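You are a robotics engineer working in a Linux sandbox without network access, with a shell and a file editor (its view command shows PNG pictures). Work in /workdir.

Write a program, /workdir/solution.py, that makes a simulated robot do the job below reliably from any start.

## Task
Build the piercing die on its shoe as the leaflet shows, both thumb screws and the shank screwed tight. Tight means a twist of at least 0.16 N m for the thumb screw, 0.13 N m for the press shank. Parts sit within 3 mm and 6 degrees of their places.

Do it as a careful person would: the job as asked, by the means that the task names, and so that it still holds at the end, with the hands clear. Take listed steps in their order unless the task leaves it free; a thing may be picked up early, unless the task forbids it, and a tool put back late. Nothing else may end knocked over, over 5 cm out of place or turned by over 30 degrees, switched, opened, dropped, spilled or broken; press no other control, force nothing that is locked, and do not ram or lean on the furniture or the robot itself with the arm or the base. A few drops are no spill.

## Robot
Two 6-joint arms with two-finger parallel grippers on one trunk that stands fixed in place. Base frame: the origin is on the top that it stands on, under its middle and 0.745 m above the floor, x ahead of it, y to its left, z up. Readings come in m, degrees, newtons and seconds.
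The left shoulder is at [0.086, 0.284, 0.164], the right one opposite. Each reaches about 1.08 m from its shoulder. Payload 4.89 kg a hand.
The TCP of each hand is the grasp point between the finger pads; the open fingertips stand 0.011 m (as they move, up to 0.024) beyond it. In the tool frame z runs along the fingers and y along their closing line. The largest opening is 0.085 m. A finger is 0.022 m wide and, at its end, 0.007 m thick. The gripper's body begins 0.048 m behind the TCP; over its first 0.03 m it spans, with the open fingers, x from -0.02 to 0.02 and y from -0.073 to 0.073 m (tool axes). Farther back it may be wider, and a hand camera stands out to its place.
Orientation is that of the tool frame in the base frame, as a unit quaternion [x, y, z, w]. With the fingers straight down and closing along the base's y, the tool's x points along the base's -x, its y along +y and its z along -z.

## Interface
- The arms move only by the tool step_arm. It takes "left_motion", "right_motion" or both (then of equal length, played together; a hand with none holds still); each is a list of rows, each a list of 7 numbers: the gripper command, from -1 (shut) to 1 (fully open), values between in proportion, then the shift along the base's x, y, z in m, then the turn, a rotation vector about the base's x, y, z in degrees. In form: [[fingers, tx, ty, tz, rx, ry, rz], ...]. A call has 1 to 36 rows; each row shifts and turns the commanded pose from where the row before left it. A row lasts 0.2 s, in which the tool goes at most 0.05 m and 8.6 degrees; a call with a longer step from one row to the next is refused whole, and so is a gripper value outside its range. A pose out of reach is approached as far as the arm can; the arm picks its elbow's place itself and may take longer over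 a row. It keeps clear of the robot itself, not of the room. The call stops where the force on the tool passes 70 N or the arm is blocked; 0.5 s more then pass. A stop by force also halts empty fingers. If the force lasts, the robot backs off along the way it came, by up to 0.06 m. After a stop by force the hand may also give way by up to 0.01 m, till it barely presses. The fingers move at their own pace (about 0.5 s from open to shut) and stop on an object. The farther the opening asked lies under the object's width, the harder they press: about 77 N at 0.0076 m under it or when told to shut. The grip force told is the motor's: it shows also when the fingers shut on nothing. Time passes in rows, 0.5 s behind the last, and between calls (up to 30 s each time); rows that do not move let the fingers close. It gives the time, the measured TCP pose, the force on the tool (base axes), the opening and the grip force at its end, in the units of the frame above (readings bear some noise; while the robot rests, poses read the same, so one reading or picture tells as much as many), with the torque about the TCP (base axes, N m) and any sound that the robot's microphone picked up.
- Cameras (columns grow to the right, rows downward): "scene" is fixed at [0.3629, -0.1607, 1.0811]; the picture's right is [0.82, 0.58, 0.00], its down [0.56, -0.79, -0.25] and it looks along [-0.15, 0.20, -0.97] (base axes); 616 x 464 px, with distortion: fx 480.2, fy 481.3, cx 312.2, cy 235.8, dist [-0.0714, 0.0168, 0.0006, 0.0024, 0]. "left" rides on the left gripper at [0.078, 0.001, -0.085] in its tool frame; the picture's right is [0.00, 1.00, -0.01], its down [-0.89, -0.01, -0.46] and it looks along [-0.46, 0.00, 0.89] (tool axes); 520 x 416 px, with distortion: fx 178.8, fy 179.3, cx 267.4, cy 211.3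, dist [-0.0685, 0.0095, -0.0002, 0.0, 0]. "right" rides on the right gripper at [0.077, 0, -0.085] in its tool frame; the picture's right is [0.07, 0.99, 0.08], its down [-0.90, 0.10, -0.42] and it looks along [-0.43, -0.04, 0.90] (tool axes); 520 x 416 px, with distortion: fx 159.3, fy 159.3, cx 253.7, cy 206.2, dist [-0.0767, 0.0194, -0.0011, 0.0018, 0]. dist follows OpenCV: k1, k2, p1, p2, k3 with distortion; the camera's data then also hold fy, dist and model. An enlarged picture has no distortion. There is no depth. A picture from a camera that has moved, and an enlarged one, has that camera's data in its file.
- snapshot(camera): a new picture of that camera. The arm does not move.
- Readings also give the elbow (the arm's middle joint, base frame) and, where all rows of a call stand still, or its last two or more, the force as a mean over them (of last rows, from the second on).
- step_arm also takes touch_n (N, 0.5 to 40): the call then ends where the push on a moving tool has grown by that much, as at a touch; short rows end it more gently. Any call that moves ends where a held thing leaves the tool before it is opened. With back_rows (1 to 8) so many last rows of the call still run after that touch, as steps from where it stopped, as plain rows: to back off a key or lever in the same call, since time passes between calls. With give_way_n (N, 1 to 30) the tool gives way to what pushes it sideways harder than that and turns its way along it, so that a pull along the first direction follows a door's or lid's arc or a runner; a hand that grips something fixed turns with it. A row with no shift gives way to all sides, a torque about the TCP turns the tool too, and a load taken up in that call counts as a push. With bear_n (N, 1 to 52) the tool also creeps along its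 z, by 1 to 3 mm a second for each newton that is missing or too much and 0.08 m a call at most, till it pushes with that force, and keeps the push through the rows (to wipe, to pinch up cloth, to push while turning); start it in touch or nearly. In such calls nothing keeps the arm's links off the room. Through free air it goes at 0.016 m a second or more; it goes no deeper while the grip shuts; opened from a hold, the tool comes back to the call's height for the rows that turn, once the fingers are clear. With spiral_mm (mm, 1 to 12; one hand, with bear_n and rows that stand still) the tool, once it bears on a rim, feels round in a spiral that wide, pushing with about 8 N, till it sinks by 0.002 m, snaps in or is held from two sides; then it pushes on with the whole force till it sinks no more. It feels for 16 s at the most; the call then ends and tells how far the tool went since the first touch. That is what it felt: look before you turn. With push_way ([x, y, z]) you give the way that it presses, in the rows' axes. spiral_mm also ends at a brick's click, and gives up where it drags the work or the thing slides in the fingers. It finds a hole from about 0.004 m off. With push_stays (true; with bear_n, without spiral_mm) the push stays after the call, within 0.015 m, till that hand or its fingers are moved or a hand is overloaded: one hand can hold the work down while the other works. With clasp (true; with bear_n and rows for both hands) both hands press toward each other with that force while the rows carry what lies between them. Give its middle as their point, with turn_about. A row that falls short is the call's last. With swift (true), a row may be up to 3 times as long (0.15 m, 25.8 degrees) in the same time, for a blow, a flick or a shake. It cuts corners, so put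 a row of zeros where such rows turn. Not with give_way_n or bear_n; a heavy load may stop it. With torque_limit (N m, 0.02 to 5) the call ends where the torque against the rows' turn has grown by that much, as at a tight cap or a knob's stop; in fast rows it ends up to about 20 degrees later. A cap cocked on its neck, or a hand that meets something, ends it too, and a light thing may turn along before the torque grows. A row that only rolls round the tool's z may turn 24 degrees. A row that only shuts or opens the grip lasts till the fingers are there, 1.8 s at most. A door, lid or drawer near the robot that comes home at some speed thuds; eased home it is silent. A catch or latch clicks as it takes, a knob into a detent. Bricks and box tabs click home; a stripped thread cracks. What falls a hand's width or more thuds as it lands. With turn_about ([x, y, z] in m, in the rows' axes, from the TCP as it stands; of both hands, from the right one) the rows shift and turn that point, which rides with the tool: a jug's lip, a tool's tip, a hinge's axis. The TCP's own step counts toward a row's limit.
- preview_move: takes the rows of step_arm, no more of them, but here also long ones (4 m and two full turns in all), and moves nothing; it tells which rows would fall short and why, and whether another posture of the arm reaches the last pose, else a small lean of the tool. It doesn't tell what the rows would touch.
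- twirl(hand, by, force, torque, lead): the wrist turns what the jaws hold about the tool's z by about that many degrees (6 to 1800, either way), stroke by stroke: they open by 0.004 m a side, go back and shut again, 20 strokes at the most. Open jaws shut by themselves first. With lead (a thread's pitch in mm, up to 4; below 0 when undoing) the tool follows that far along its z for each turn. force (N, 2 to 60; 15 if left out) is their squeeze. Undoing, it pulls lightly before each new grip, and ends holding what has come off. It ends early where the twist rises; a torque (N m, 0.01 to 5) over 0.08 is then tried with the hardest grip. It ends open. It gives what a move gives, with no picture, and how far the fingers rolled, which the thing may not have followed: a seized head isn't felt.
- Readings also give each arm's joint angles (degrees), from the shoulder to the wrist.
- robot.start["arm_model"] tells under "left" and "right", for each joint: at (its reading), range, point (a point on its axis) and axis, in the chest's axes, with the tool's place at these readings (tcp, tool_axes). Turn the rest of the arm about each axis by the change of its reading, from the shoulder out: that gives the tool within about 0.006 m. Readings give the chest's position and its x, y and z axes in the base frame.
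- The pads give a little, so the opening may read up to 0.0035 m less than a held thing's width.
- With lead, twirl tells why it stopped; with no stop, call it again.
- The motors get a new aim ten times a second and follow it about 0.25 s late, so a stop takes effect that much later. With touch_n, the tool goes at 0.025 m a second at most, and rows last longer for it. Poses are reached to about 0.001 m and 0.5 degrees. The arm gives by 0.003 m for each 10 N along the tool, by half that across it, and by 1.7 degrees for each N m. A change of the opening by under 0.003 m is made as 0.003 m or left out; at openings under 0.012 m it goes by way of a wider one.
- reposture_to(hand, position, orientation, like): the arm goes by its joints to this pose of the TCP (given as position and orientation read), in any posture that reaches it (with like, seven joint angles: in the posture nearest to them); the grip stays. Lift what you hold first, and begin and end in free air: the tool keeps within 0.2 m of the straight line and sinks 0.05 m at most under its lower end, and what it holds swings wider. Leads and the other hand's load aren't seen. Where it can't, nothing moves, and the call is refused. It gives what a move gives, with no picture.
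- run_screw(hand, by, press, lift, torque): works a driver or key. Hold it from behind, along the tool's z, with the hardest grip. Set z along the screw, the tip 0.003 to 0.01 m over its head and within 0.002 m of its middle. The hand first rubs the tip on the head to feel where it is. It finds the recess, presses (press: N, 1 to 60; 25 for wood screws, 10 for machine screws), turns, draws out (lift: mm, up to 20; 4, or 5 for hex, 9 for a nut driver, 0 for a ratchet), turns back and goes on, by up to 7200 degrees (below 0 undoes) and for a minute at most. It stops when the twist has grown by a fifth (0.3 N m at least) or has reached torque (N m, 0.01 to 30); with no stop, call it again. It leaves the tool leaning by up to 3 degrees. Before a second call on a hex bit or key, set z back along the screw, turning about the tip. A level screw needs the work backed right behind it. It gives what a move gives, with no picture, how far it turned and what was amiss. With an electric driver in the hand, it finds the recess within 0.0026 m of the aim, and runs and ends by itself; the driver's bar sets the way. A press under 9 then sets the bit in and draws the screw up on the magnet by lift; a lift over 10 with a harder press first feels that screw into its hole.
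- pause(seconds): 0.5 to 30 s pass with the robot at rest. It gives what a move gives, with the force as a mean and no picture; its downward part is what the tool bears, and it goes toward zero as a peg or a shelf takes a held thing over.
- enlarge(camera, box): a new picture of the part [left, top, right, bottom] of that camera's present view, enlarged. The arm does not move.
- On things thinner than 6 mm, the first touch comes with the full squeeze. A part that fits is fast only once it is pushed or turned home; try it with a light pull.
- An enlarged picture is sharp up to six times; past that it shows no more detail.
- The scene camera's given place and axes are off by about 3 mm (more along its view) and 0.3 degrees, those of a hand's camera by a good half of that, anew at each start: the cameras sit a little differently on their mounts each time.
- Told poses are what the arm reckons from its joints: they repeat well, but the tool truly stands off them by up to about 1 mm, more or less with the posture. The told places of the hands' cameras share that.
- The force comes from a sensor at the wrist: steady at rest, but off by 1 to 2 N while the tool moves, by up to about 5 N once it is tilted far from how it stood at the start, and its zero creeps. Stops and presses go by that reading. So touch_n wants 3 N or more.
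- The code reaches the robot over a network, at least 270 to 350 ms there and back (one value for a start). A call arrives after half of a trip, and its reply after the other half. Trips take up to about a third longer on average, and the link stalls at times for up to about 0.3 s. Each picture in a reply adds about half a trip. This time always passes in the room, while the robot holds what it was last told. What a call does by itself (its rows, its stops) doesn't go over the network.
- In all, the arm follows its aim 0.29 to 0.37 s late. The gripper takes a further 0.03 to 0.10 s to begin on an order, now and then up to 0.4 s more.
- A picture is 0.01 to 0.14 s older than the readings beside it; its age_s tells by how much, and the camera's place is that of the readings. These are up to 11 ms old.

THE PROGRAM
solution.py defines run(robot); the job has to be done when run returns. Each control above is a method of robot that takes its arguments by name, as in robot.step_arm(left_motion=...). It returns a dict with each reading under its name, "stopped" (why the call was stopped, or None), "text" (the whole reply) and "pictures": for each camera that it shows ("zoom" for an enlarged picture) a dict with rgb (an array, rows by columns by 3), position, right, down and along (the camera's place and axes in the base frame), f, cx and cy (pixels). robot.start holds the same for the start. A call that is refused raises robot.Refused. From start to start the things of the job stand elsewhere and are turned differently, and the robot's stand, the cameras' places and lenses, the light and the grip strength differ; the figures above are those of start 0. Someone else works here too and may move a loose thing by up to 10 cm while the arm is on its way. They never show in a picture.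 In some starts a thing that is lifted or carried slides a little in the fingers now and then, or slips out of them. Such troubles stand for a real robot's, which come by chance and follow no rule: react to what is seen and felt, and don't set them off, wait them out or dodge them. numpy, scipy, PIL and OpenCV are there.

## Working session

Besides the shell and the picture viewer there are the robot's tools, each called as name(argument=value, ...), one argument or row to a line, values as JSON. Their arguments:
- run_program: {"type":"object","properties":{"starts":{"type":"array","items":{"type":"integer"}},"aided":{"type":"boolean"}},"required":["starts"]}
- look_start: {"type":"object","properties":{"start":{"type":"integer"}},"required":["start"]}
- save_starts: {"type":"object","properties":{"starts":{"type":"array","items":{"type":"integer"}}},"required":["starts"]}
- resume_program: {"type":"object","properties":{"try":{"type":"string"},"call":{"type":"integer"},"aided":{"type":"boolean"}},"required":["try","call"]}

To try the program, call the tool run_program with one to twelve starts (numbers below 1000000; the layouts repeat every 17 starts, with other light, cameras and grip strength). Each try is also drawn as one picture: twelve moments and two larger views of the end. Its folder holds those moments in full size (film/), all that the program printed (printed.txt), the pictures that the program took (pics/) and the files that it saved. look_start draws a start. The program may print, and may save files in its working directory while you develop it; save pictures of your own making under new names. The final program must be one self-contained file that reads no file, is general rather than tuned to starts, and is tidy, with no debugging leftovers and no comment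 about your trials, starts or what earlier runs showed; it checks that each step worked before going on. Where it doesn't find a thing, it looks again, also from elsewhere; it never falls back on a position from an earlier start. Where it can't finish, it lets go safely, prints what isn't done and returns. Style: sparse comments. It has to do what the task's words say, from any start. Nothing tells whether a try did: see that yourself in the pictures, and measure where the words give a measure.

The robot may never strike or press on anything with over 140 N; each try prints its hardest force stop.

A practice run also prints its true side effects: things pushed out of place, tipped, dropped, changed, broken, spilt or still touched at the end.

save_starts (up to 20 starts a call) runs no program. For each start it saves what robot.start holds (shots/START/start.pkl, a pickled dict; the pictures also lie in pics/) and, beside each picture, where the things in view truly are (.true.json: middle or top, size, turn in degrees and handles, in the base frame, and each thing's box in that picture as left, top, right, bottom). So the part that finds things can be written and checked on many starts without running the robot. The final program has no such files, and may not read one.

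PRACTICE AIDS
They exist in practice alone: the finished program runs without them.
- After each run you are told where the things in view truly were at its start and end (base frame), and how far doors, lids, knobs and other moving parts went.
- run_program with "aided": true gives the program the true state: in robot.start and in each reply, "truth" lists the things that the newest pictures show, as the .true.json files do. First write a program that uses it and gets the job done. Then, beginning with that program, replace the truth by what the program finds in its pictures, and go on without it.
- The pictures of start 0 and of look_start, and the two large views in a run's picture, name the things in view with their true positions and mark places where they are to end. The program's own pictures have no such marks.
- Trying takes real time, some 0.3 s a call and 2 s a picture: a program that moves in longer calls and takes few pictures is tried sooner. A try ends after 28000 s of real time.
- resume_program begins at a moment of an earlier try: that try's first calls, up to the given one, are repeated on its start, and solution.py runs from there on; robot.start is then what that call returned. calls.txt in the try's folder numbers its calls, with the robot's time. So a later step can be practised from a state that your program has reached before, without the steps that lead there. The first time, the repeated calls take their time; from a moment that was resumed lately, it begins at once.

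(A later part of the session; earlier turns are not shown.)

```bash
cd /workdir && wc -l dev/src/*.py && ls
```

```text
   76 dev/src/a_parts.py
  188 dev/src/b_vision.py
  482 dev/src/c_find.py
  236 dev/src/d_arm.py
  159 dev/src/e_move.py
  661 dev/src/f_job.py
 1802 total
dev
pics
runs
shots
solution.py
start0
```

```bash
cd /workdir && cat dev/src/f_job.py
```

```text
# ---------------------------------------------------------------- the job


@dataclass(frozen=True)
class Seat:
    """Where a part ends, in drawing units in the shoe's frame."""

    kind: Kind
    x: float
    y: float
    top: float
    entry: float  # how far above this it meets its hole or pillar
    rest: float = 0  # how far above this it stays till it is pressed or screwed home
    drop: float = 0  # how far above this it is let go, where the fingers have no room


def both(kind, x, top, entry, **more):
    return [Seat(kind, side * x, 0, top, entry, **more) for side in (-1, 1)]


PUNCH_PLATE_SEAT, TOP_PLATE_SEAT = Seat(PUNCH_PLATE, 0, 0, 74, 18), Seat(TOP_PLATE, 0, 0, 88, 10)
LEAFLET = [
    both(BUTTON, PUNCH_X, 12, 12, rest=9) + [Seat(PIN, x, y, 17.6, 12.4) for x, y in PIN_SEATS],
    both(PILLAR, PILLAR_X, 82, 26),
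    both(RING, PILLAR_X, 18, 82, drop=5),
    [Seat(STRIPPER, 0, 0, 26, 64, drop=5)],
    both(SPRING, PILLAR_X, 64, 56),
    [PUNCH_PLATE_SEAT],
    both(PUNCH, PUNCH_X, 84, 52),
    [TOP_PLATE_SEAT],
    both(SCREW, SCREW_X, 108, 19.5, rest=5.5),
    [Seat(SHANK, 0, 0, 130, 8, rest=7)],
]
STEEPEST = 52  # the most that the hand is pitched
SEARCH_SPOTS = np.array([(0.25, 0), (0.25, 0.27), (0.25, -0.27), (0.03, 0.19), (0.03, -0.19)])


def raised(pose, rise):
    return pose + np.r_[0, 0, rise, 0, 0]


def hold_angle(up):
    """The pitch at which a held part stands upright; `up` is its axis in the tool frame. Held by its ends, it never does."""
    return 90 if abs(up[1]) > 0.7 else np.degrees(np.arctan2(up[0], -up[2]))


def grip_depth(kind):
    return min(kind.grip, sections(kind)[0][2]) / 2


def grips(thing):
    """How a thing may be taken: the hand's turn against it, its pitch, its offset and how unsure that grip is."""
    kind = thing.kind
    if thing.tilt < 45:
        return [(0, pitch, (x, 0, 0), abs(x) / 4) for pitch in (0, -10, 10, -20, 20) for x in [0] + [-28, 28] * bool(kind.length)]
    if kind.length:
        return [(0, -45 if thing.lying else 45, (0, 0, 0), 0)]
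    top, middle, foot = grip_depth(kind) - np.array([0, 0.5, 1]) * kind.height
    options = [(0, pitch, (0, 0, z), 0) for pitch in (0, -20, 20, 30, 40, 45) for z in [0] + [middle] * (kind is PILLAR)]
    if thing.lying:  # by one end, or end to end, for where it lies against something
        edge = sections(kind)[-1][0] + 6
        for shift in (0, -2.5, 2.5):
            options += [(0, 0, (0, shift, z), toll + abs(shift)) for z, toll in ((0, 1), (foot + 6, 2), (top + 5, 6), (foot - 5, 6))]
            options += [(90, 0, (0, y, middle + shift), abs(y) / 3 + abs(shift)) for y in (0, -7, 7, -edge, edge) if kind is not PILLAR]
    return options


def is_handy(held):
    """Whether a part can be built in as it is held."""
    hold = abs(hold_angle(held.axes[:, 2]))
    return hold < 25 and abs(held.top[0]) < 0.04 if held.kind.length else hold < STEEPEST + 2


class Job:
    def __init__(self, robot):
        self.robot = robot
        self.bench = Bench()
        self.mover = Mover(robot, self.bench)
        self.shoe_for = {}
        self.deck = Thing(PUNCH_PLATE, np.zeros(3))  # how the uppermost plate lies in the shoe's frame
        self.taken = None  # the held part as it stood
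        self.lost_at = SEARCH_SPOTS[0]
        self.failed_grips = []
        self.fitted = {}
        self.tight = set()

    # ---- getting to know the bench

    def find_shoe(self, arm):
        bench = self.bench
        for y, yaw in ((0, 60), (0.13, 60), (-0.13, 20), (0, -20)):
            if self.mover.try_visit(arm, WIDEST, np.r_[(0.2, y, 0.22) + 0.05 * turn(yaw)[:, 0], yaw, 0]):
                view = arm.look(around((0.18, y, 0.02), 0.18))
                score, shoe, scale = bench.search([view], SHOE, 0.025, (0.08, y - 0.1), (0.3, y + 0.1), np.arange(66, 115, 1.5),
                                                  np.arange(0.92, 1.09, 0.02), tinted=False)[0]
                if score > 0.55:
                    bench.shoe, bench.mm = shoe, bench.mm * scale
                    return
        raise Trouble("the shoe was not found")

    def feel_shoe(self, arm):
        """The height of the shoe's top, by a light touch."""
        spot = self.bench.shoe.at(np.array([0, -36, 0]) * self.bench.mm)
        arm.asked = 0.0
        self.mover.travel(arm, np.r_[spot + UP * (tip_reach(0) + 0.018), arm.side * 90, 0])
        arm.jaws(0.0)
        if not arm.slide(-0.04, 0.001, touch_n=4):
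            raise Trouble("the shoe was not felt")
        height = arm.position[2] - tip_reach(0)
        arm.slide(0.03, 0.02)
        arm.asked = WIDEST
        return height

    def calibrate(self, arm):
        """Measures the shoe and this hand's camera mount together, from views all round."""
        bench = self.bench
        self.mover.bring_in(arm, bench.shoe.top[:2])
        height = self.feel_shoe(arm)
        guess = Thing(SHOE, np.r_[bench.shoe.top[:2], height], bench.shoe.axes)
        model, views, marks = top_edges(SHOE), [], []
        for yaw, aside, rise in ((90, 0.02, 0.09), (150, 0.07, 0.17), (210, 0.03, 0.11), (30, 0.07, 0.11), (-50, 0.04, 0.13)):
            yaw *= arm.side
            self.mover.travel(arm, np.r_[guess.top + turn(yaw) @ (aside, 0, rise), yaw, 0])
            view = arm.look(guess.at(corners(SHOE) * bench.mm * 1.2))
            score, shoe, scale = bench.search([view], SHOE, height, guess.top[:2] - 0.015, guess.top[:2] + 0.015,
                                              guess.yaw + np.arange(-2, 2.1), np.arange(0.94, 1.065, 0.012), tinted=False, step=0.001)[0]
            if score > 0.5:
                def flat(p, _=None):
                    return placed(model, (p[0], p[1], height), turn(p[2]), p[3])

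                p = fit([view], flat, [*shoe.top[:2], shoe.yaw, bench.mm * scale], [0.003, 0.003, 2, 2e-5])[0]
                views.append(view)
                marks.append(view.project(flat(p)[::8, :3]))
        if len(views) < 4:
            raise Trouble(f"the {arm.name} camera did not see the shoe well enough")

        def joint(p, view):
            view.correct(p[4:])
            return placed(model, (p[0], p[1], height), turn(p[2]), p[3])

        def misses(change):
            seen = [view.project(joint(start + change * spread, view)[::8, :3]) for view in views]
            return np.r_[(np.array(seen) - marks).ravel(), change]

        start = np.r_[guess.top[:2], guess.yaw, bench.mm, np.zeros(6)]
        spread = np.array([0.02, 0.02, 5, 5e-5] + [0.002] * 3 + [0.004] * 3)
        p = start + least_squares(misses, np.zeros(10)).x * spread
        p = fit(views, joint, p, spread, (0.001, 0.0006))[0]
        arm.fix, bench.mm = p[4:], p[3]
        bench.shoe = self.shoe_for[arm] = Thing(SHOE, np.r_[p[:2], height], turn(p[2]))
        face = bench.shoe.at(face_points(SHOE)[:, :3] * bench.mm)
        bench.white = np.median(np.vstack([sample(v.log, v.project(face)[None])[0][v.sees(face)] for v in views]), axis=0)

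    def look_over(self, arm, xy, views, turned=0):
        """Looks down on the bench about xy, from as nearly above it as the arm gets."""
        yaw = arm.side * (90 + turned)
        for short in (0, 0.05, 0.1, 0.16):
            stand = xy + short * unit((0.3, 0.1 * arm.side) - xy) + 0.03 * turn(yaw)[:2, 0]
            if self.mover.try_visit(arm, WIDEST, np.r_[stand, 0.23, yaw, 0]):
                views.append(arm.look(around((*xy, 0.02), 0.18)))
                self.bench.update(views, xy - 0.19, xy + 0.19)
                return

    def views_of(self, point, radius, rise):
        """Pictures of the place about a point from up to three sides, all by one hand."""
        mover, xy, views = self.mover, point[:2], []
        points, fixtures = mover.obstacles(), mover.fixtures()
        for arm in sorted(mover.arms, key=lambda arm: 0.25 * (arm in mover.folded) - arm.side * xy[1]):
            views, (yaws, centre) = [], mover.yaws(arm, xy)
            for short, yaw in product((0, 0.04, 0.08, 0.13), sorted(yaws[::3], key=lambda yaw: abs(yaw - centre))):
                pose = np.r_[xy + short * unit((0.3, 0) - xy) + 0.025 * turn(yaw)[:2, 0], point[2] + rise, yaw, 0]
                while hand_gap(pose, WIDEST, points) < 0.02:
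                    pose[2] += 0.01
                eye = pose[:3] + tool_axes(pose) @ arm.eye
                new = len(views) < 3 and all(np.linalg.norm((eye - view.place)[:2]) > 0.07 for view in views)
                if new and hand_gap(pose, WIDEST, fixtures) > 0.03 and mover.try_visit(arm, WIDEST, pose):
                    views.append(arm.look(around(point, radius)))
            if len(views) > 1:
                break
        return views

    def survey(self, arm, turned=0):
        """Looks over the middle of the bench and the other arm's half of it; a turned survey goes farther out."""
        views = []
        for x, y in [(0.27, 0.04), (0.27, 0.29)] + [(0.32, 0.5)] * bool(turned) + [(0.05, 0.21)]:
            self.look_over(arm, np.array([x, arm.side * y]), views, turned)

    def search_again(self):
        """Looks for missing parts from other places."""
        mover = self.mover
        for turned in (55, -45):
            for arm in (mover.working, mover.other(mover.working)):
                if self.bench.missing():
                    self.survey(arm, turned)

    def take_stock(self):
        for arm in sorted(self.mover.arms, key=lambda arm: -arm.polar(arm.position)[0]):
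            self.mover.fold(arm)
        self.find_shoe(self.mover.arms[0])
        for arm in self.mover.arms:
            self.calibrate(arm)
            self.survey(arm)
        self.search_again()

    # ---- lost parts

    def close_views(self, thing):
        return self.views_of(self.bench.middle(thing), max(thing.kind.length, thing.kind.height) * self.bench.mm / 2 + 0.025, 0.12)

    def look_closely(self, guess):
        views = self.close_views(guess)
        self.bench.fade_known(views)
        return self.bench.pin_down(views, guess) if views else None

    def look_for(self, kind, xy):
        """Looks about xy for a part that may lie anyhow, and checks the likeliest places from close by."""
        def weight(thing):
            return thing.trust * 0.8 ** bench.misses(thing)

        bench, checked, found = self.bench, [], []
        views = self.views_of(np.r_[xy, bench.level + 0.015], 0.16, 0.2)
        bench.update(views, xy - 0.19, xy + 0.19)
        bench.loose = [t for t in bench.loose if t.kind is not kind or t.fallen or t.trust > 0.72]
        if kind not in bench.missing() or not views:
            return
        bench.fade_known(views)
        for guess in sorted(bench.find_fallen(views, kind, xy, 0.19), key=weight, reverse=True):
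            worth_it = len(checked) < 3 and weight(guess) > max([0.2] + [weight(t) - 0.1 for t in found])
            if worth_it and all(bench.apart(guess, t) > 0.03 for t in checked):
                checked.append(guess)
                found += filter(None, [self.look_closely(guess)])
        bench.loose += sorted((t for t in found if weight(t) > 0.33), key=weight)[-1:]

    def look_in_seat(self, seat):
        target = self.seat_for(self.mover.working, seat)
        views = self.close_views(target)
        if views and (thing := self.bench.trace(views, target, (0.0005, 0.0005, 0.003, 1, 1, 1))).trust > 0.55:
            self.bench.loose.append(thing)

    def restock(self, kind):
        """Looks for what is missing of a kind: where a part was lost, in its seats, then all over the bench."""
        searches = [partial(self.look_for, kind, self.lost_at)]
        searches += [partial(self.look_in_seat, s) for seats in LEAFLET for s in seats if s.kind is kind and s not in self.fitted]
        searches += [self.search_again]
        searches += [partial(self.look_for, kind, xy) for xy in sorted(SEARCH_SPOTS, key=lambda xy: np.linalg.norm(xy - self.lost_at))]
        for search in searches:
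            if kind in self.bench.missing():
                search()
        if not self.bench.stock(kind):
            raise Trouble(f"no {kind.name} was found")
        return self.bench.stock(kind)

    # ---- picking

    def as_gripped(self, thing, pose):
        """The thing and its width between the fingers; of two like ends, the one toward the hand counts as its top."""
        kind, mm, axes = thing.kind, self.bench.mm, tool_axes(pose)
        up = thing.axes[:, 2] @ axes
        if thing.lying and up[2] > 0 and not (kind.stem or kind.length):
            thing = self.bench.flipped(thing)
        depth = -thing.local(pose[:3] + 0.02 * axes[:, 2])[2] - 0.011
        width = next((2 * radius for radius, _, lower in sections(kind) if lower * mm > depth), kind.width)
        return thing, (kind.height if abs(up[1]) > 0.7 else width) * mm

    def grip_pose(self, thing, yaw, pitch=0, offset=(0, 0, 0)):
        """The pose that takes a thing by its top, or so far off it; a fallen one goes between the pads' lowest corners."""
        kind, mm, pose = thing.kind, self.bench.mm, np.r_[thing.top, yaw, pitch]
        thing, width = self.as_gripped(thing, pose)
        axes = tool_axes(pose)
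        if thing.tilt < 45:
            depth = (min(kind.grip, kind.height - 1.7) if thing.fallen else kind.grip) / 2
            point, up = thing.at((offset - UP * depth) * mm), thing.axes[:, 2] @ axes
            aside, overlap = 0, (depth * mm - 0.011 * abs(up[0])) / -up[2]
        else:
            point = thing.at((offset - UP * grip_depth(kind)) * mm)
            overlap = min((point[2] - self.bench.skin(thing)[:, 2].min() - 0.0012) / np.abs(axes[2]).sum(), 0.008)
            aside = np.sign(pitch) * (overlap - 0.011)
        return np.r_[point - axes @ (aside, 0, tip_reach(width) - overlap), yaw, pitch]

    def grasps(self, thing):
        """Ways to take the thing, as (cost, arm, pose, opening)."""
        kind, mover, xy = thing.kind, self.mover, thing.top[:2]
        points, fixtures = mover.obstacles(thing), mover.fixtures()
        arms = [arm for arm in mover.arms if mover.way_for(arm, xy)[1] >= 0.19]
        for arm, (across, pitch, offset, toll) in product(arms, grips(thing)):
            yaws, centre = mover.yaws(arm, xy, thing.yaw + across if kind.length or 10 < thing.tilt < 170 else None)
            for pose in (self.grip_pose(thing, yaw, pitch, offset) for yaw in yaws):
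                gripped, width = self.as_gripped(thing, pose)
                hold, opening = abs(hold_angle(gripped.axes[:, 2] @ tool_axes(pose))), width + (0.008 if thing.lying else 0.012)
                if hold > (140 if thing.overturned else 50):
                    continue
                if not all(mover.arm_is_clear(arm, raised(pose, rise)) for rise in (0, 0.04 + kind.height * self.bench.mm)):
                    continue
                gap = min(side_gap(raised(pose, rise), opening, points) for rise in (0.002 * thing.fallen, 0.02))
                room = min(hand_gap(raised(pose, rise), opening, fixtures) for rise in (0, 0.06))
                if gap > 0.0005 and room > 0:
< truncated lines 297-375 >
...d))
            view = self.look_at(arm, thing, 0.035)
            found = bench.find_again(view, thing)
            if found and not thing.fallen and bench.notice(view, found.top[:2], 0.05):
                continue
            self.lost_at = thing.top[:2]
            upside_down = found and found.tilt < 45 and bench.is_upside_down(view, found)
            if upside_down and thing is laid:  # it has room there to be turned over, by way of its end
                bench.loose[bench.loose.index(thing)] = bench.flipped(found)
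            elif found and self.close_on(arm, found, np.r_[found.at(thing.local(pose[:3])), pose[3] + wrap(found.yaw - thing.yaw), pose[4]]):
                bench.loose.remove(thing)
                arm.slide(0.035, 0.006)
                if is_handy(arm.held) and not upside_down:
                    return arm
                laid = self.set_down(arm)
            else:
                bench.doubt(thing)
                self.failed_grips += [pose] * bool(found)
                if not thing.fallen:
                    self.look_over(arm, thing.top[:2], [])
        raise Trouble(f"no {kind.name} could be picked up")

    # ---- placing

    def seat_for(self, arm, seat):
        shoe = self.shoe_for[arm]
        place = self.deck.at(np.array([seat.x, seat.y, seat.top]) * self.bench.mm)
        return Thing(seat.kind, shoe.at(place), shoe.axes @ self.deck.axes)

    def holding_pose(self, held, top, yaw):
        pose = np.r_[top, yaw, hold_angle(held.axes[:, 2])]
        pose[:3] -= tool_axes(pose) @ held.top
        return pose

    def go_above(self, arm, target, pose_at, opening, rise, toll=lambda yaw: 0):
        """Goes `rise` above the pose at the target whose yaw leaves the hand most room; returns that yaw."""
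        mover, options = self.mover, []
        yaws, centre = mover.yaws(arm, target.top[:2], target.yaw if target.kind.length else None)
        points, fixtures = mover.obstacles(), mover.fixtures()
        points = points[np.linalg.norm(points[:, :2] - target.top[:2], axis=1) > 0.01]
        for yaw in yaws:
            pose = pose_at(yaw)
            gap, room = (side_gap(pose, opening, p) for p in (points, fixtures))
            if mover.arm_is_clear(arm, pose) and (abs(pose[4]) < 25 or min(gap, room) > 0):
                options.append((6 * ramp(gap, 0.015, -0.005) ** 2 + 6 * ramp(room, 0.03, -0.01) ** 2
                                + abs(yaw - centre) / 300 + abs(yaw - arm.pose[3]) / 600 + toll(yaw), yaw))
        for _, yaw in sorted(options):
            if mover.try_travel(arm, raised(pose_at(yaw), rise), pose_at(yaw)):
                return yaw
        raise Trouble(f"the {arm.name} arm does not get to the {target.kind.name}'s place")

    def set_down(self, arm):
        """Puts a fallen part on a free spot of the bench for a better grip; an overturned one comes to lie on its side."""
        bench, held, points = self.bench, arm.held, self.mover.obstacles()
        spots = bench.shoe.at([(x, y, 0) for x in np.arange(-0.16, 0.17, 0.02) for y in (-0.11, -0.13, -0.15)])[:, :2]
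        span = np.linspace(-0.4, 0.4, 5)[:, None] * held.kind.length * bench.mm * bench.shoe.axes[:2, 0]
        xy = max(spots, key=lambda spot: cdist(spot + span, points[:, :2]).min())
        hold, opening = hold_angle(held.axes[:, 2]), min(arm.opening + 0.01, WIDEST)
        pitch = max(hold - np.copysign(90, hold) * self.taken.overturned, -50 if held.kind.length else -25)

        def laid(yaw):
            axes = tool_axes([0, 0, 0, yaw, pitch])
            thing = Thing(held.kind, axes @ held.top, axes @ held.axes, fallen=True)
            shift = np.r_[xy - bench.middle(thing)[:2], bench.level - bench.skin(thing)[:, 2].min()]
            return np.r_[shift, yaw, pitch], squared(replace(thing, top=thing.top + shift))

        def toll(yaw):
            thing = laid(yaw)[1]
            return min((grasp[0] for grasp in self.grasps(thing)), default=30) / 3 if thing.lying else 0

        target = Thing(held.kind, np.r_[xy, bench.level], bench.shoe.axes)
        pose, thing = laid(self.go_above(arm, target, lambda yaw: laid(yaw)[0], opening, 0.04, toll))
        arm.slide(-0.045, 0.002, touch_n=5)
        arm.slide(0.001)
        arm.jaws(opening)
        arm.back_off(pose[2] + 0.06)
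        self.lost_at = xy
        bench.loose += filter(None, [thing if thing.kind.length else self.look_closely(thing)])
        return thing

    def check_grip(self, arm, doubt):
        skin = arm.tool.at(self.bench.skin(arm.held))
        view = arm.look(skin + 0.014 * unit(skin - skin.mean(0)))
        arm.held = self.bench.find_held(view, arm.tool, arm.held, doubt)

    def stand_off(self, held, seat, target):
        """How far above its place a held part is let go."""
        fingertips = lowest(self.holding_pose(held, target.top, 0), hand_boxes(seat.kind.width * self.bench.mm)[:1])
        return max((seat.rest + seat.drop) * self.bench.mm, self.bench.floor(target.top[:2]) + 0.0015 - fingertips)

    def insert(self, arm, seat, target):
        """Feels the held part into its seat and lets go; returns how far above its place it was then."""
        kind, mm = seat.kind, self.bench.mm
        entry, rest, release = seat.entry * mm, self.stand_off(arm.held, seat, target), kind.width * mm + 0.008
        yaw = self.go_above(arm, target, lambda y: self.holding_pose(arm.held, target.top + UP * rest, y), release, entry + 0.028)
        for doubt in (0.07, 0.03, -1):
            self.check_grip(arm, doubt)
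            home, rest = self.holding_pose(arm.held, target.top, yaw), self.stand_off(arm.held, seat, target)
            beyond = 0.005 * (rest < seat.rest * mm + 0.001)
            arm.settle(raised(home, entry + 0.007), arm.held.at(-UP * kind.height * mm))
            for spiral in (0, 0, 3, 6):
                arm.slide(home[2] + rest - beyond - arm.position[2], 0.002, touch_n=7)
                if arm.position[2] - home[2] > rest + 0.0012:
                    arm.bear(12, **({"spiral_mm": spiral} if spiral else {}))
                left = arm.position[2] - home[2]
                if left < rest + 0.0012 or (spiral and left < max(rest + 0.002, min(entry - 0.005, 0.005))):
                    arm.jaws(release)
                    arm.back_off(home[2] + rest + 0.025 + max(kind.grip * mm, entry * (kind in (RING, SPRING, STRIPPER))))
                    return left
            arm.back_off(home[2] + entry + 0.028)
        raise Trouble(f"the {kind.name} does not go into its place")

    def touch_top(self, arm, target, force=0):
        """Sets the shut fingertips on a built-in part, pressing it if it stands high; returns how high it stands."""
        def pose_at(yaw):
            return np.r_[target.top + UP * tip_reach(0), yaw, 0]

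        arm.asked = 0.0
        pose = pose_at(self.go_above(arm, target, pose_at, 0.0, 0.03))
        arm.settle(raised(pose, 0.022))
        arm.slide(-0.028, 0.0015, touch_n=5)
        for _ in range(4):
            if force and arm.position[2] - pose[2] > 0.0005:
                arm.bear(force, 10)
        height = arm.position[2] - pose[2]
        arm.back_off(pose[2] + 0.03)
        return height

    def view_deck(self):
        """Measures how the uppermost plate lies, since the pillars have play; returns whether it was seen."""
        bench, arm = self.bench, self.mover.working
        shoe = self.shoe_for[arm]
        plate = self.seat_for(arm, TOP_PLATE_SEAT if TOP_PLATE_SEAT in self.fitted else PUNCH_PLATE_SEAT)
        height = max(t.top[2] for t in bench.built) + 0.04
        for yaw in shoe.yaw - 90 + arm.side * np.array([0, 40]):
            if self.mover.try_visit(arm, WIDEST, np.r_[plate.top[:2] + 0.07 * turn(yaw)[:2, 0], height, yaw, 0]):
                found = bench.find_built(self.look_at(arm, plate), plate)
                if found:
                    self.deck = Thing(plate.kind, shoe.local(found.top) * [1, 1, 0], shoe.axes.T @ found.axes)
                    return True
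        return False

    def fit_part(self, seat):
        """Builds a part in and makes sure that it sits; one that stands high counts as loose again."""
        bench, kind = self.bench, seat.kind
        stock = self.restock(kind)
        if PUNCH_PLATE_SEAT in self.fitted:
            self.view_deck()
        arm, left = self.mover.working, seat.entry * bench.mm
        target = self.seat_for(arm, seat)
        fell_in = [t for t in stock if t.fallen and t.tilt < 6 and (np.abs(t.top - target.top) < (0.003, 0.003, left)).all()]
        if fell_in:
            bench.loose.remove(fell_in[0])
        else:
            arm = self.pick(kind)
            target = self.seat_for(arm, seat)
            left = self.insert(arm, seat, target)
        bench.loose.append(target)
        threaded = kind in (RING, SPRING) or kind.twist
        if not threaded and not (left < 0.0015 and kind is not BUTTON and bench.find_near([self.look_at(arm, target)], target, 0.0025)):
            height = self.touch_top(arm, target, kind.push)
            if abs(height) > 0.002:
                target.top[2] += height
                raise Trouble(f"the {kind.name} does not sit in its place")
        bench.loose.remove(target)
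        bench.built.append(target)
        self.fitted[seat] = target

    # ---- screwing

    def turn_in(self, seat, degrees):
        """Turns a set-in part by about so much, or till it is tight; returns whether it is."""
        kind, mover, mm = seat.kind, self.mover, self.bench.mm
        if seat not in self.fitted:
            self.fit_part(seat)
        self.view_deck()
        arm = mover.working
        target, opening = self.seat_for(arm, seat), kind.width * mm + 0.009
        rise = self.touch_top(arm, target)
        if not -0.003 < rise < seat.rest * mm + 0.006:
            self.bench.built.remove(self.fitted.pop(seat))
            self.bench.loose.append(Thing(kind, target.top + UP * rise))
            raise Trouble(f"the {kind.name} does not stand in its thread")
        yaws = mover.yaws(arm, target.top[:2])[0]
        clear = yaws[[hand_gap(self.grip_pose(target, yaw), opening, mover.fixtures()) > 0.025 for yaw in yaws]]
        sweep = max(np.split(clear, np.flatnonzero(np.diff(clear) > 15) + 1), key=len)[-25:][::np.sign(degrees)]
        home, stroke, stops = self.grip_pose(target, sweep[-1]), float(sweep[-1] - sweep[0]), 0
        torque = kind.twist + 0.14 if degrees > 0 else 0.8
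        arm.asked = opening
        mover.travel(arm, raised(home, rise + kind.grip * mm + 0.02))
        arm.settle(raised(home, rise + kind.grip * mm + 0.008))
        if not arm.slide(home[2] + rise - arm.position[2], 0.004, touch_n=6):
            for _ in range(int(degrees / stroke) + 1):
                reply = arm.call("twirl", hand=arm.name, by=stroke, force=15, torque=torque, lead=float(np.copysign(1.5, stroke)))
                stops = stops + 1 if "torque asked" in reply["text"] else 0
                if stops == 2:
                    break
                rise = np.clip(arm.position[2] - home[2], 0, rise + 0.002 * (degrees < 0))
                arm.settle(raised(home, rise))
        arm.jaws(opening)
        arm.back_off(home[2] + rise + kind.grip * mm + 0.025)
        return stops == 2

    def tighten(self, seat):
        """Screws a part down; one that jams above the plate is undone for another try."""
        if not self.turn_in(seat, 3200):
            raise Trouble(f"the {seat.kind.name} does not get tight")
        arm = self.mover.working
        if abs(self.touch_top(arm, self.seat_for(arm, seat))) > 0.002:
            self.turn_in(seat, -900)
            raise Trouble(f"the {seat.kind.name} jams in its thread")
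        self.tight.add(seat)

    def centre_deck(self):
        """Sets the finished stack upright within the play of its pillars."""
        arm, mm = self.mover.working, self.bench.mm
        ends = np.array([(-PILLAR_X, 0, 0), (PILLAR_X, 0, 0)]) * mm
        for _ in range(4):
            if not self.view_deck() or np.linalg.norm(self.deck.at(ends) - ends, axis=1).max() < 0.0013:
                break
            plate, shoe = self.seat_for(arm, TOP_PLATE_SEAT), self.shoe_for[arm]
            opening = arm.asked = TOP_PLATE.width * mm + 0.012
            yaw = self.go_above(arm, plate, lambda y: self.grip_pose(plate, y), opening, 0.075)
            height = arm.position[2]
            if self.close_on(arm, plate, self.grip_pose(plate, yaw)):
                goal = self.holding_pose(arm.held, shoe.top, yaw + wrap(shoe.yaw - plate.yaw))
                arm.held = None
                arm.play(arm.rows([np.r_[goal[:2], arm.position[2], goal[3], 0]]) + [arm.row()])
                arm.jaws(opening)
                arm.back_off(height)

    # ---- the whole

    def clear_up(self):
        """Puts a held part back where it was taken, and lifts the open hand clear."""
        arm = self.mover.working
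        with suppress(Trouble):
            if arm.held and self.taken.fallen:
                self.set_down(arm)
            elif arm.held:
                self.insert(arm, Seat(self.taken.kind, 0, 0, 0, entry=15), self.taken)
                self.bench.loose.append(self.taken)
        if arm.held:
            arm.slide(self.bench.level - arm.position[2], 0.004, touch_n=7)
        if arm not in self.mover.folded:
            arm.jaws(min(arm.opening + 0.008, WIDEST))
            arm.back_off(0.2)

    def persist(self, step, *arguments):
        for tries_left in range(5, -1, -1):
            try:
                return step(*arguments)
            except (Trouble, self.robot.Refused) as trouble:
                if isinstance(trouble, Slipped):
                    self.lost_at = self.mover.working.position[:2]
                self.clear_up()
                if not tries_left:
                    raise
                print(f"Trying again: {trouble}.")

    def build(self):
        self.persist(self.take_stock)
        for seats in LEAFLET:
            for seat in seats:
                self.persist(self.fit_part, seat)
            if seats[0].kind.twist:
                for seat in seats[1:]:  # every thread is started before the first clamps the plate
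                    self.persist(self.turn_in, seat, 600)
                for seat in seats:
                    self.persist(self.tighten, seat)
        self.persist(self.centre_deck)

    def undone(self):
        seats = [s for seats in LEAFLET for s in seats if s not in (self.tight if s.kind.twist else self.fitted)]
        return ", ".join(f"{count} x {name}" for name, count in Counter(s.kind.name for s in seats).items())


def run(robot):
    job = Job(robot)
    try:
        job.build()
    except (Trouble, robot.Refused) as trouble:
        print(f"Stopped: {trouble}.")
    print(f"Not done: {job.undone()}." if job.undone() else "The die is built and screwed tight.")
    with suppress(Trouble, robot.Refused):
        job.clear_up()
        job.mover.fold(job.mover.working)
```

```bash
cd /workdir && sed -n 295,378p dev/src/f_job.py
```

```text
                room = min(hand_gap(raised(pose, rise), opening, fixtures) for rise in (0, 0.06))
                if gap > 0.0005 and room > 0:
                    failures = sum((np.abs(pose - failed) < (0.01, 0.01, 0.01, 25, 15)).all() for failed in self.failed_grips)
                    cramped = not mover.arm_is_clear(arm, np.r_[pose[:2], 0.17, pose[3:]])
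                    cost = toll + np.hypot(pose[4], hold) / 7 + abs(pose[3] - centre) / 300 + 1.5 * (arm in mover.folded)
                    cost += 5 * (failures + int(cramped) + (hold > STEEPEST) + ramp(room, 0.045, 0) ** 2) + 6 * ramp(gap, 0.012, 0) ** 2
                    yield cost, arm, pose, opening

    def hover_over(self, things):
        """Brings a hand above one of the things, first any that may be in the way; returns it, the arm and the grip pose."""
        def order(option):
            cost, *_, thing = option
            return not (thing.fallen or self.bench.covers(self.bench.shoe, thing.top[:2])), cost

        tries = Counter()
        for _, arm, pose, opening, thing in sorted(((*grasp, thing) for thing in things for grasp in self.grasps(thing)), key=order):
            key = thing, arm, pose[3] // 60, pose[4]
            tries[key] += 1
            if tries[key] < 3 and self.mover.try_visit(arm, opening, raised(pose, thing.kind.grip * self.bench.mm + 0.025), pose):
                return thing, arm, pose
        self.lost_at = things[0].top[:2]
        self.bench.doubt(things[0])
        if things[0].trust > 0.5:
            self.drag_out(things[0])
        raise Trouble(f"no hand can get at the {things[0].kind.name}")

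    def drag_out(self, thing):
        """Draws a part into the open, with the shut fingertips on top of it."""
        mover, kind, mm = self.mover, thing.kind, self.bench.mm
        skin, points = self.bench.skin(thing), np.vstack([mover.obstacles(), mover.fixtures()])
        walls = KDTree(points[points[:, 2] > skin[:, 2].min() + 0.012, :2])
        ways = circle(0, 0, 0.04, count=24)[:, :3] * [1, 0.3 if thing.lying else 1, 0] @ turn(thing.yaw).T  # sideways it would roll
        way = max(ways, key=lambda way: sum(np.minimum(walls.query((skin + share * way)[:, :2])[0], 0.04).mean() for share in (0.3, 1)))
        options = []
        for arm, x in product(mover.arms, {0, -0.4 * kind.length, 0.4 * kind.length}):
            xy = thing.at(np.array([x, 0, -grip_depth(kind)]) * mm)[:2]
            z = skin[np.linalg.norm(skin[:, :2] - xy, axis=1) < 0.018, 2].max() + tip_reach(0)
            for pose in (np.r_[xy, z, yaw, 0] for yaw in mover.yaws(arm, xy)[0][::2]):
                options.append((min(side_gap(pose + np.r_[shift, 0, 0], 0, points) for shift in (0 * way, way, 0.03 * UP)), arm, pose))
        for gap, arm, pose in sorted(options, key=lambda option: -option[0]):
            if gap > 0 and mover.try_visit(arm, 0.0, raised(pose, 0.025), pose, pose + np.r_[way, 0, 0]):
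                arm.slide(-0.035, 0.002, touch_n=6)
                arm.bear(20 if kind.length else 8)
                arm.play([arm.row(way / 12)] * 12, bear_n=20 if kind.length else 8)
                arm.back_off(pose[2] + 0.03)
                return

    def look_at(self, arm, thing, margin=0.012):
        kind, mm = thing.kind, self.bench.mm
        if kind.length:
            return arm.look(thing.at(corners(kind) * mm + np.sign(corners(kind)) * margin))
        ends = [thing.top, thing.at(-UP * kind.height * mm * thing.lying)]
        return arm.look(np.vstack([around(end, kind.width * mm / 2 + margin) for end in ends]))

    def close_on(self, arm, thing, pose):
        """Goes down on the thing and grips it; where that fails, lets go and rises."""
        hover, opening = arm.position[2], arm.asked
        thing, width = self.as_gripped(thing, pose)
        arm.settle(raised(pose, thing.kind.grip * self.bench.mm + 0.008))
        if arm.slide(pose[2] - arm.position[2], 0.003, touch_n=6):
            if arm.position[2] > pose[2] + 0.004:
                arm.back_off(hover)
                return False
            arm.slide(0.0015 if thing.fallen else 0.0025)
        if not arm.grip(width):
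            arm.jaws(opening)
            arm.back_off(hover)
            return False
        up, top = thing.axes[:, 2] @ arm.axes, arm.tool.local(thing.top)
        if abs(up[1]) > 0.7:
            up, side = unit(up * [0, 1, 0]), UP
        else:
            up, side, top = unit(up * [1, 0, 1]), (0, 1, 0), top * [1, 0, 1]
        arm.held, self.taken = Thing(thing.kind, top, np.column_stack([np.cross(side, up), side, up])), thing
        return True

    def pick(self, kind):
        """Takes up a part of this kind so that it can be held upright; returns the arm that holds it."""
        bench, laid = self.bench, None
        for _ in range(10):
            thing, arm, pose = self.hover_over(self.restock(kind))
            view = self.look_at(arm, thing, 0.035)
            found = bench.find_again(view, thing)
            if found and not thing.fallen and bench.notice(view, found.top[:2], 0.05):
```

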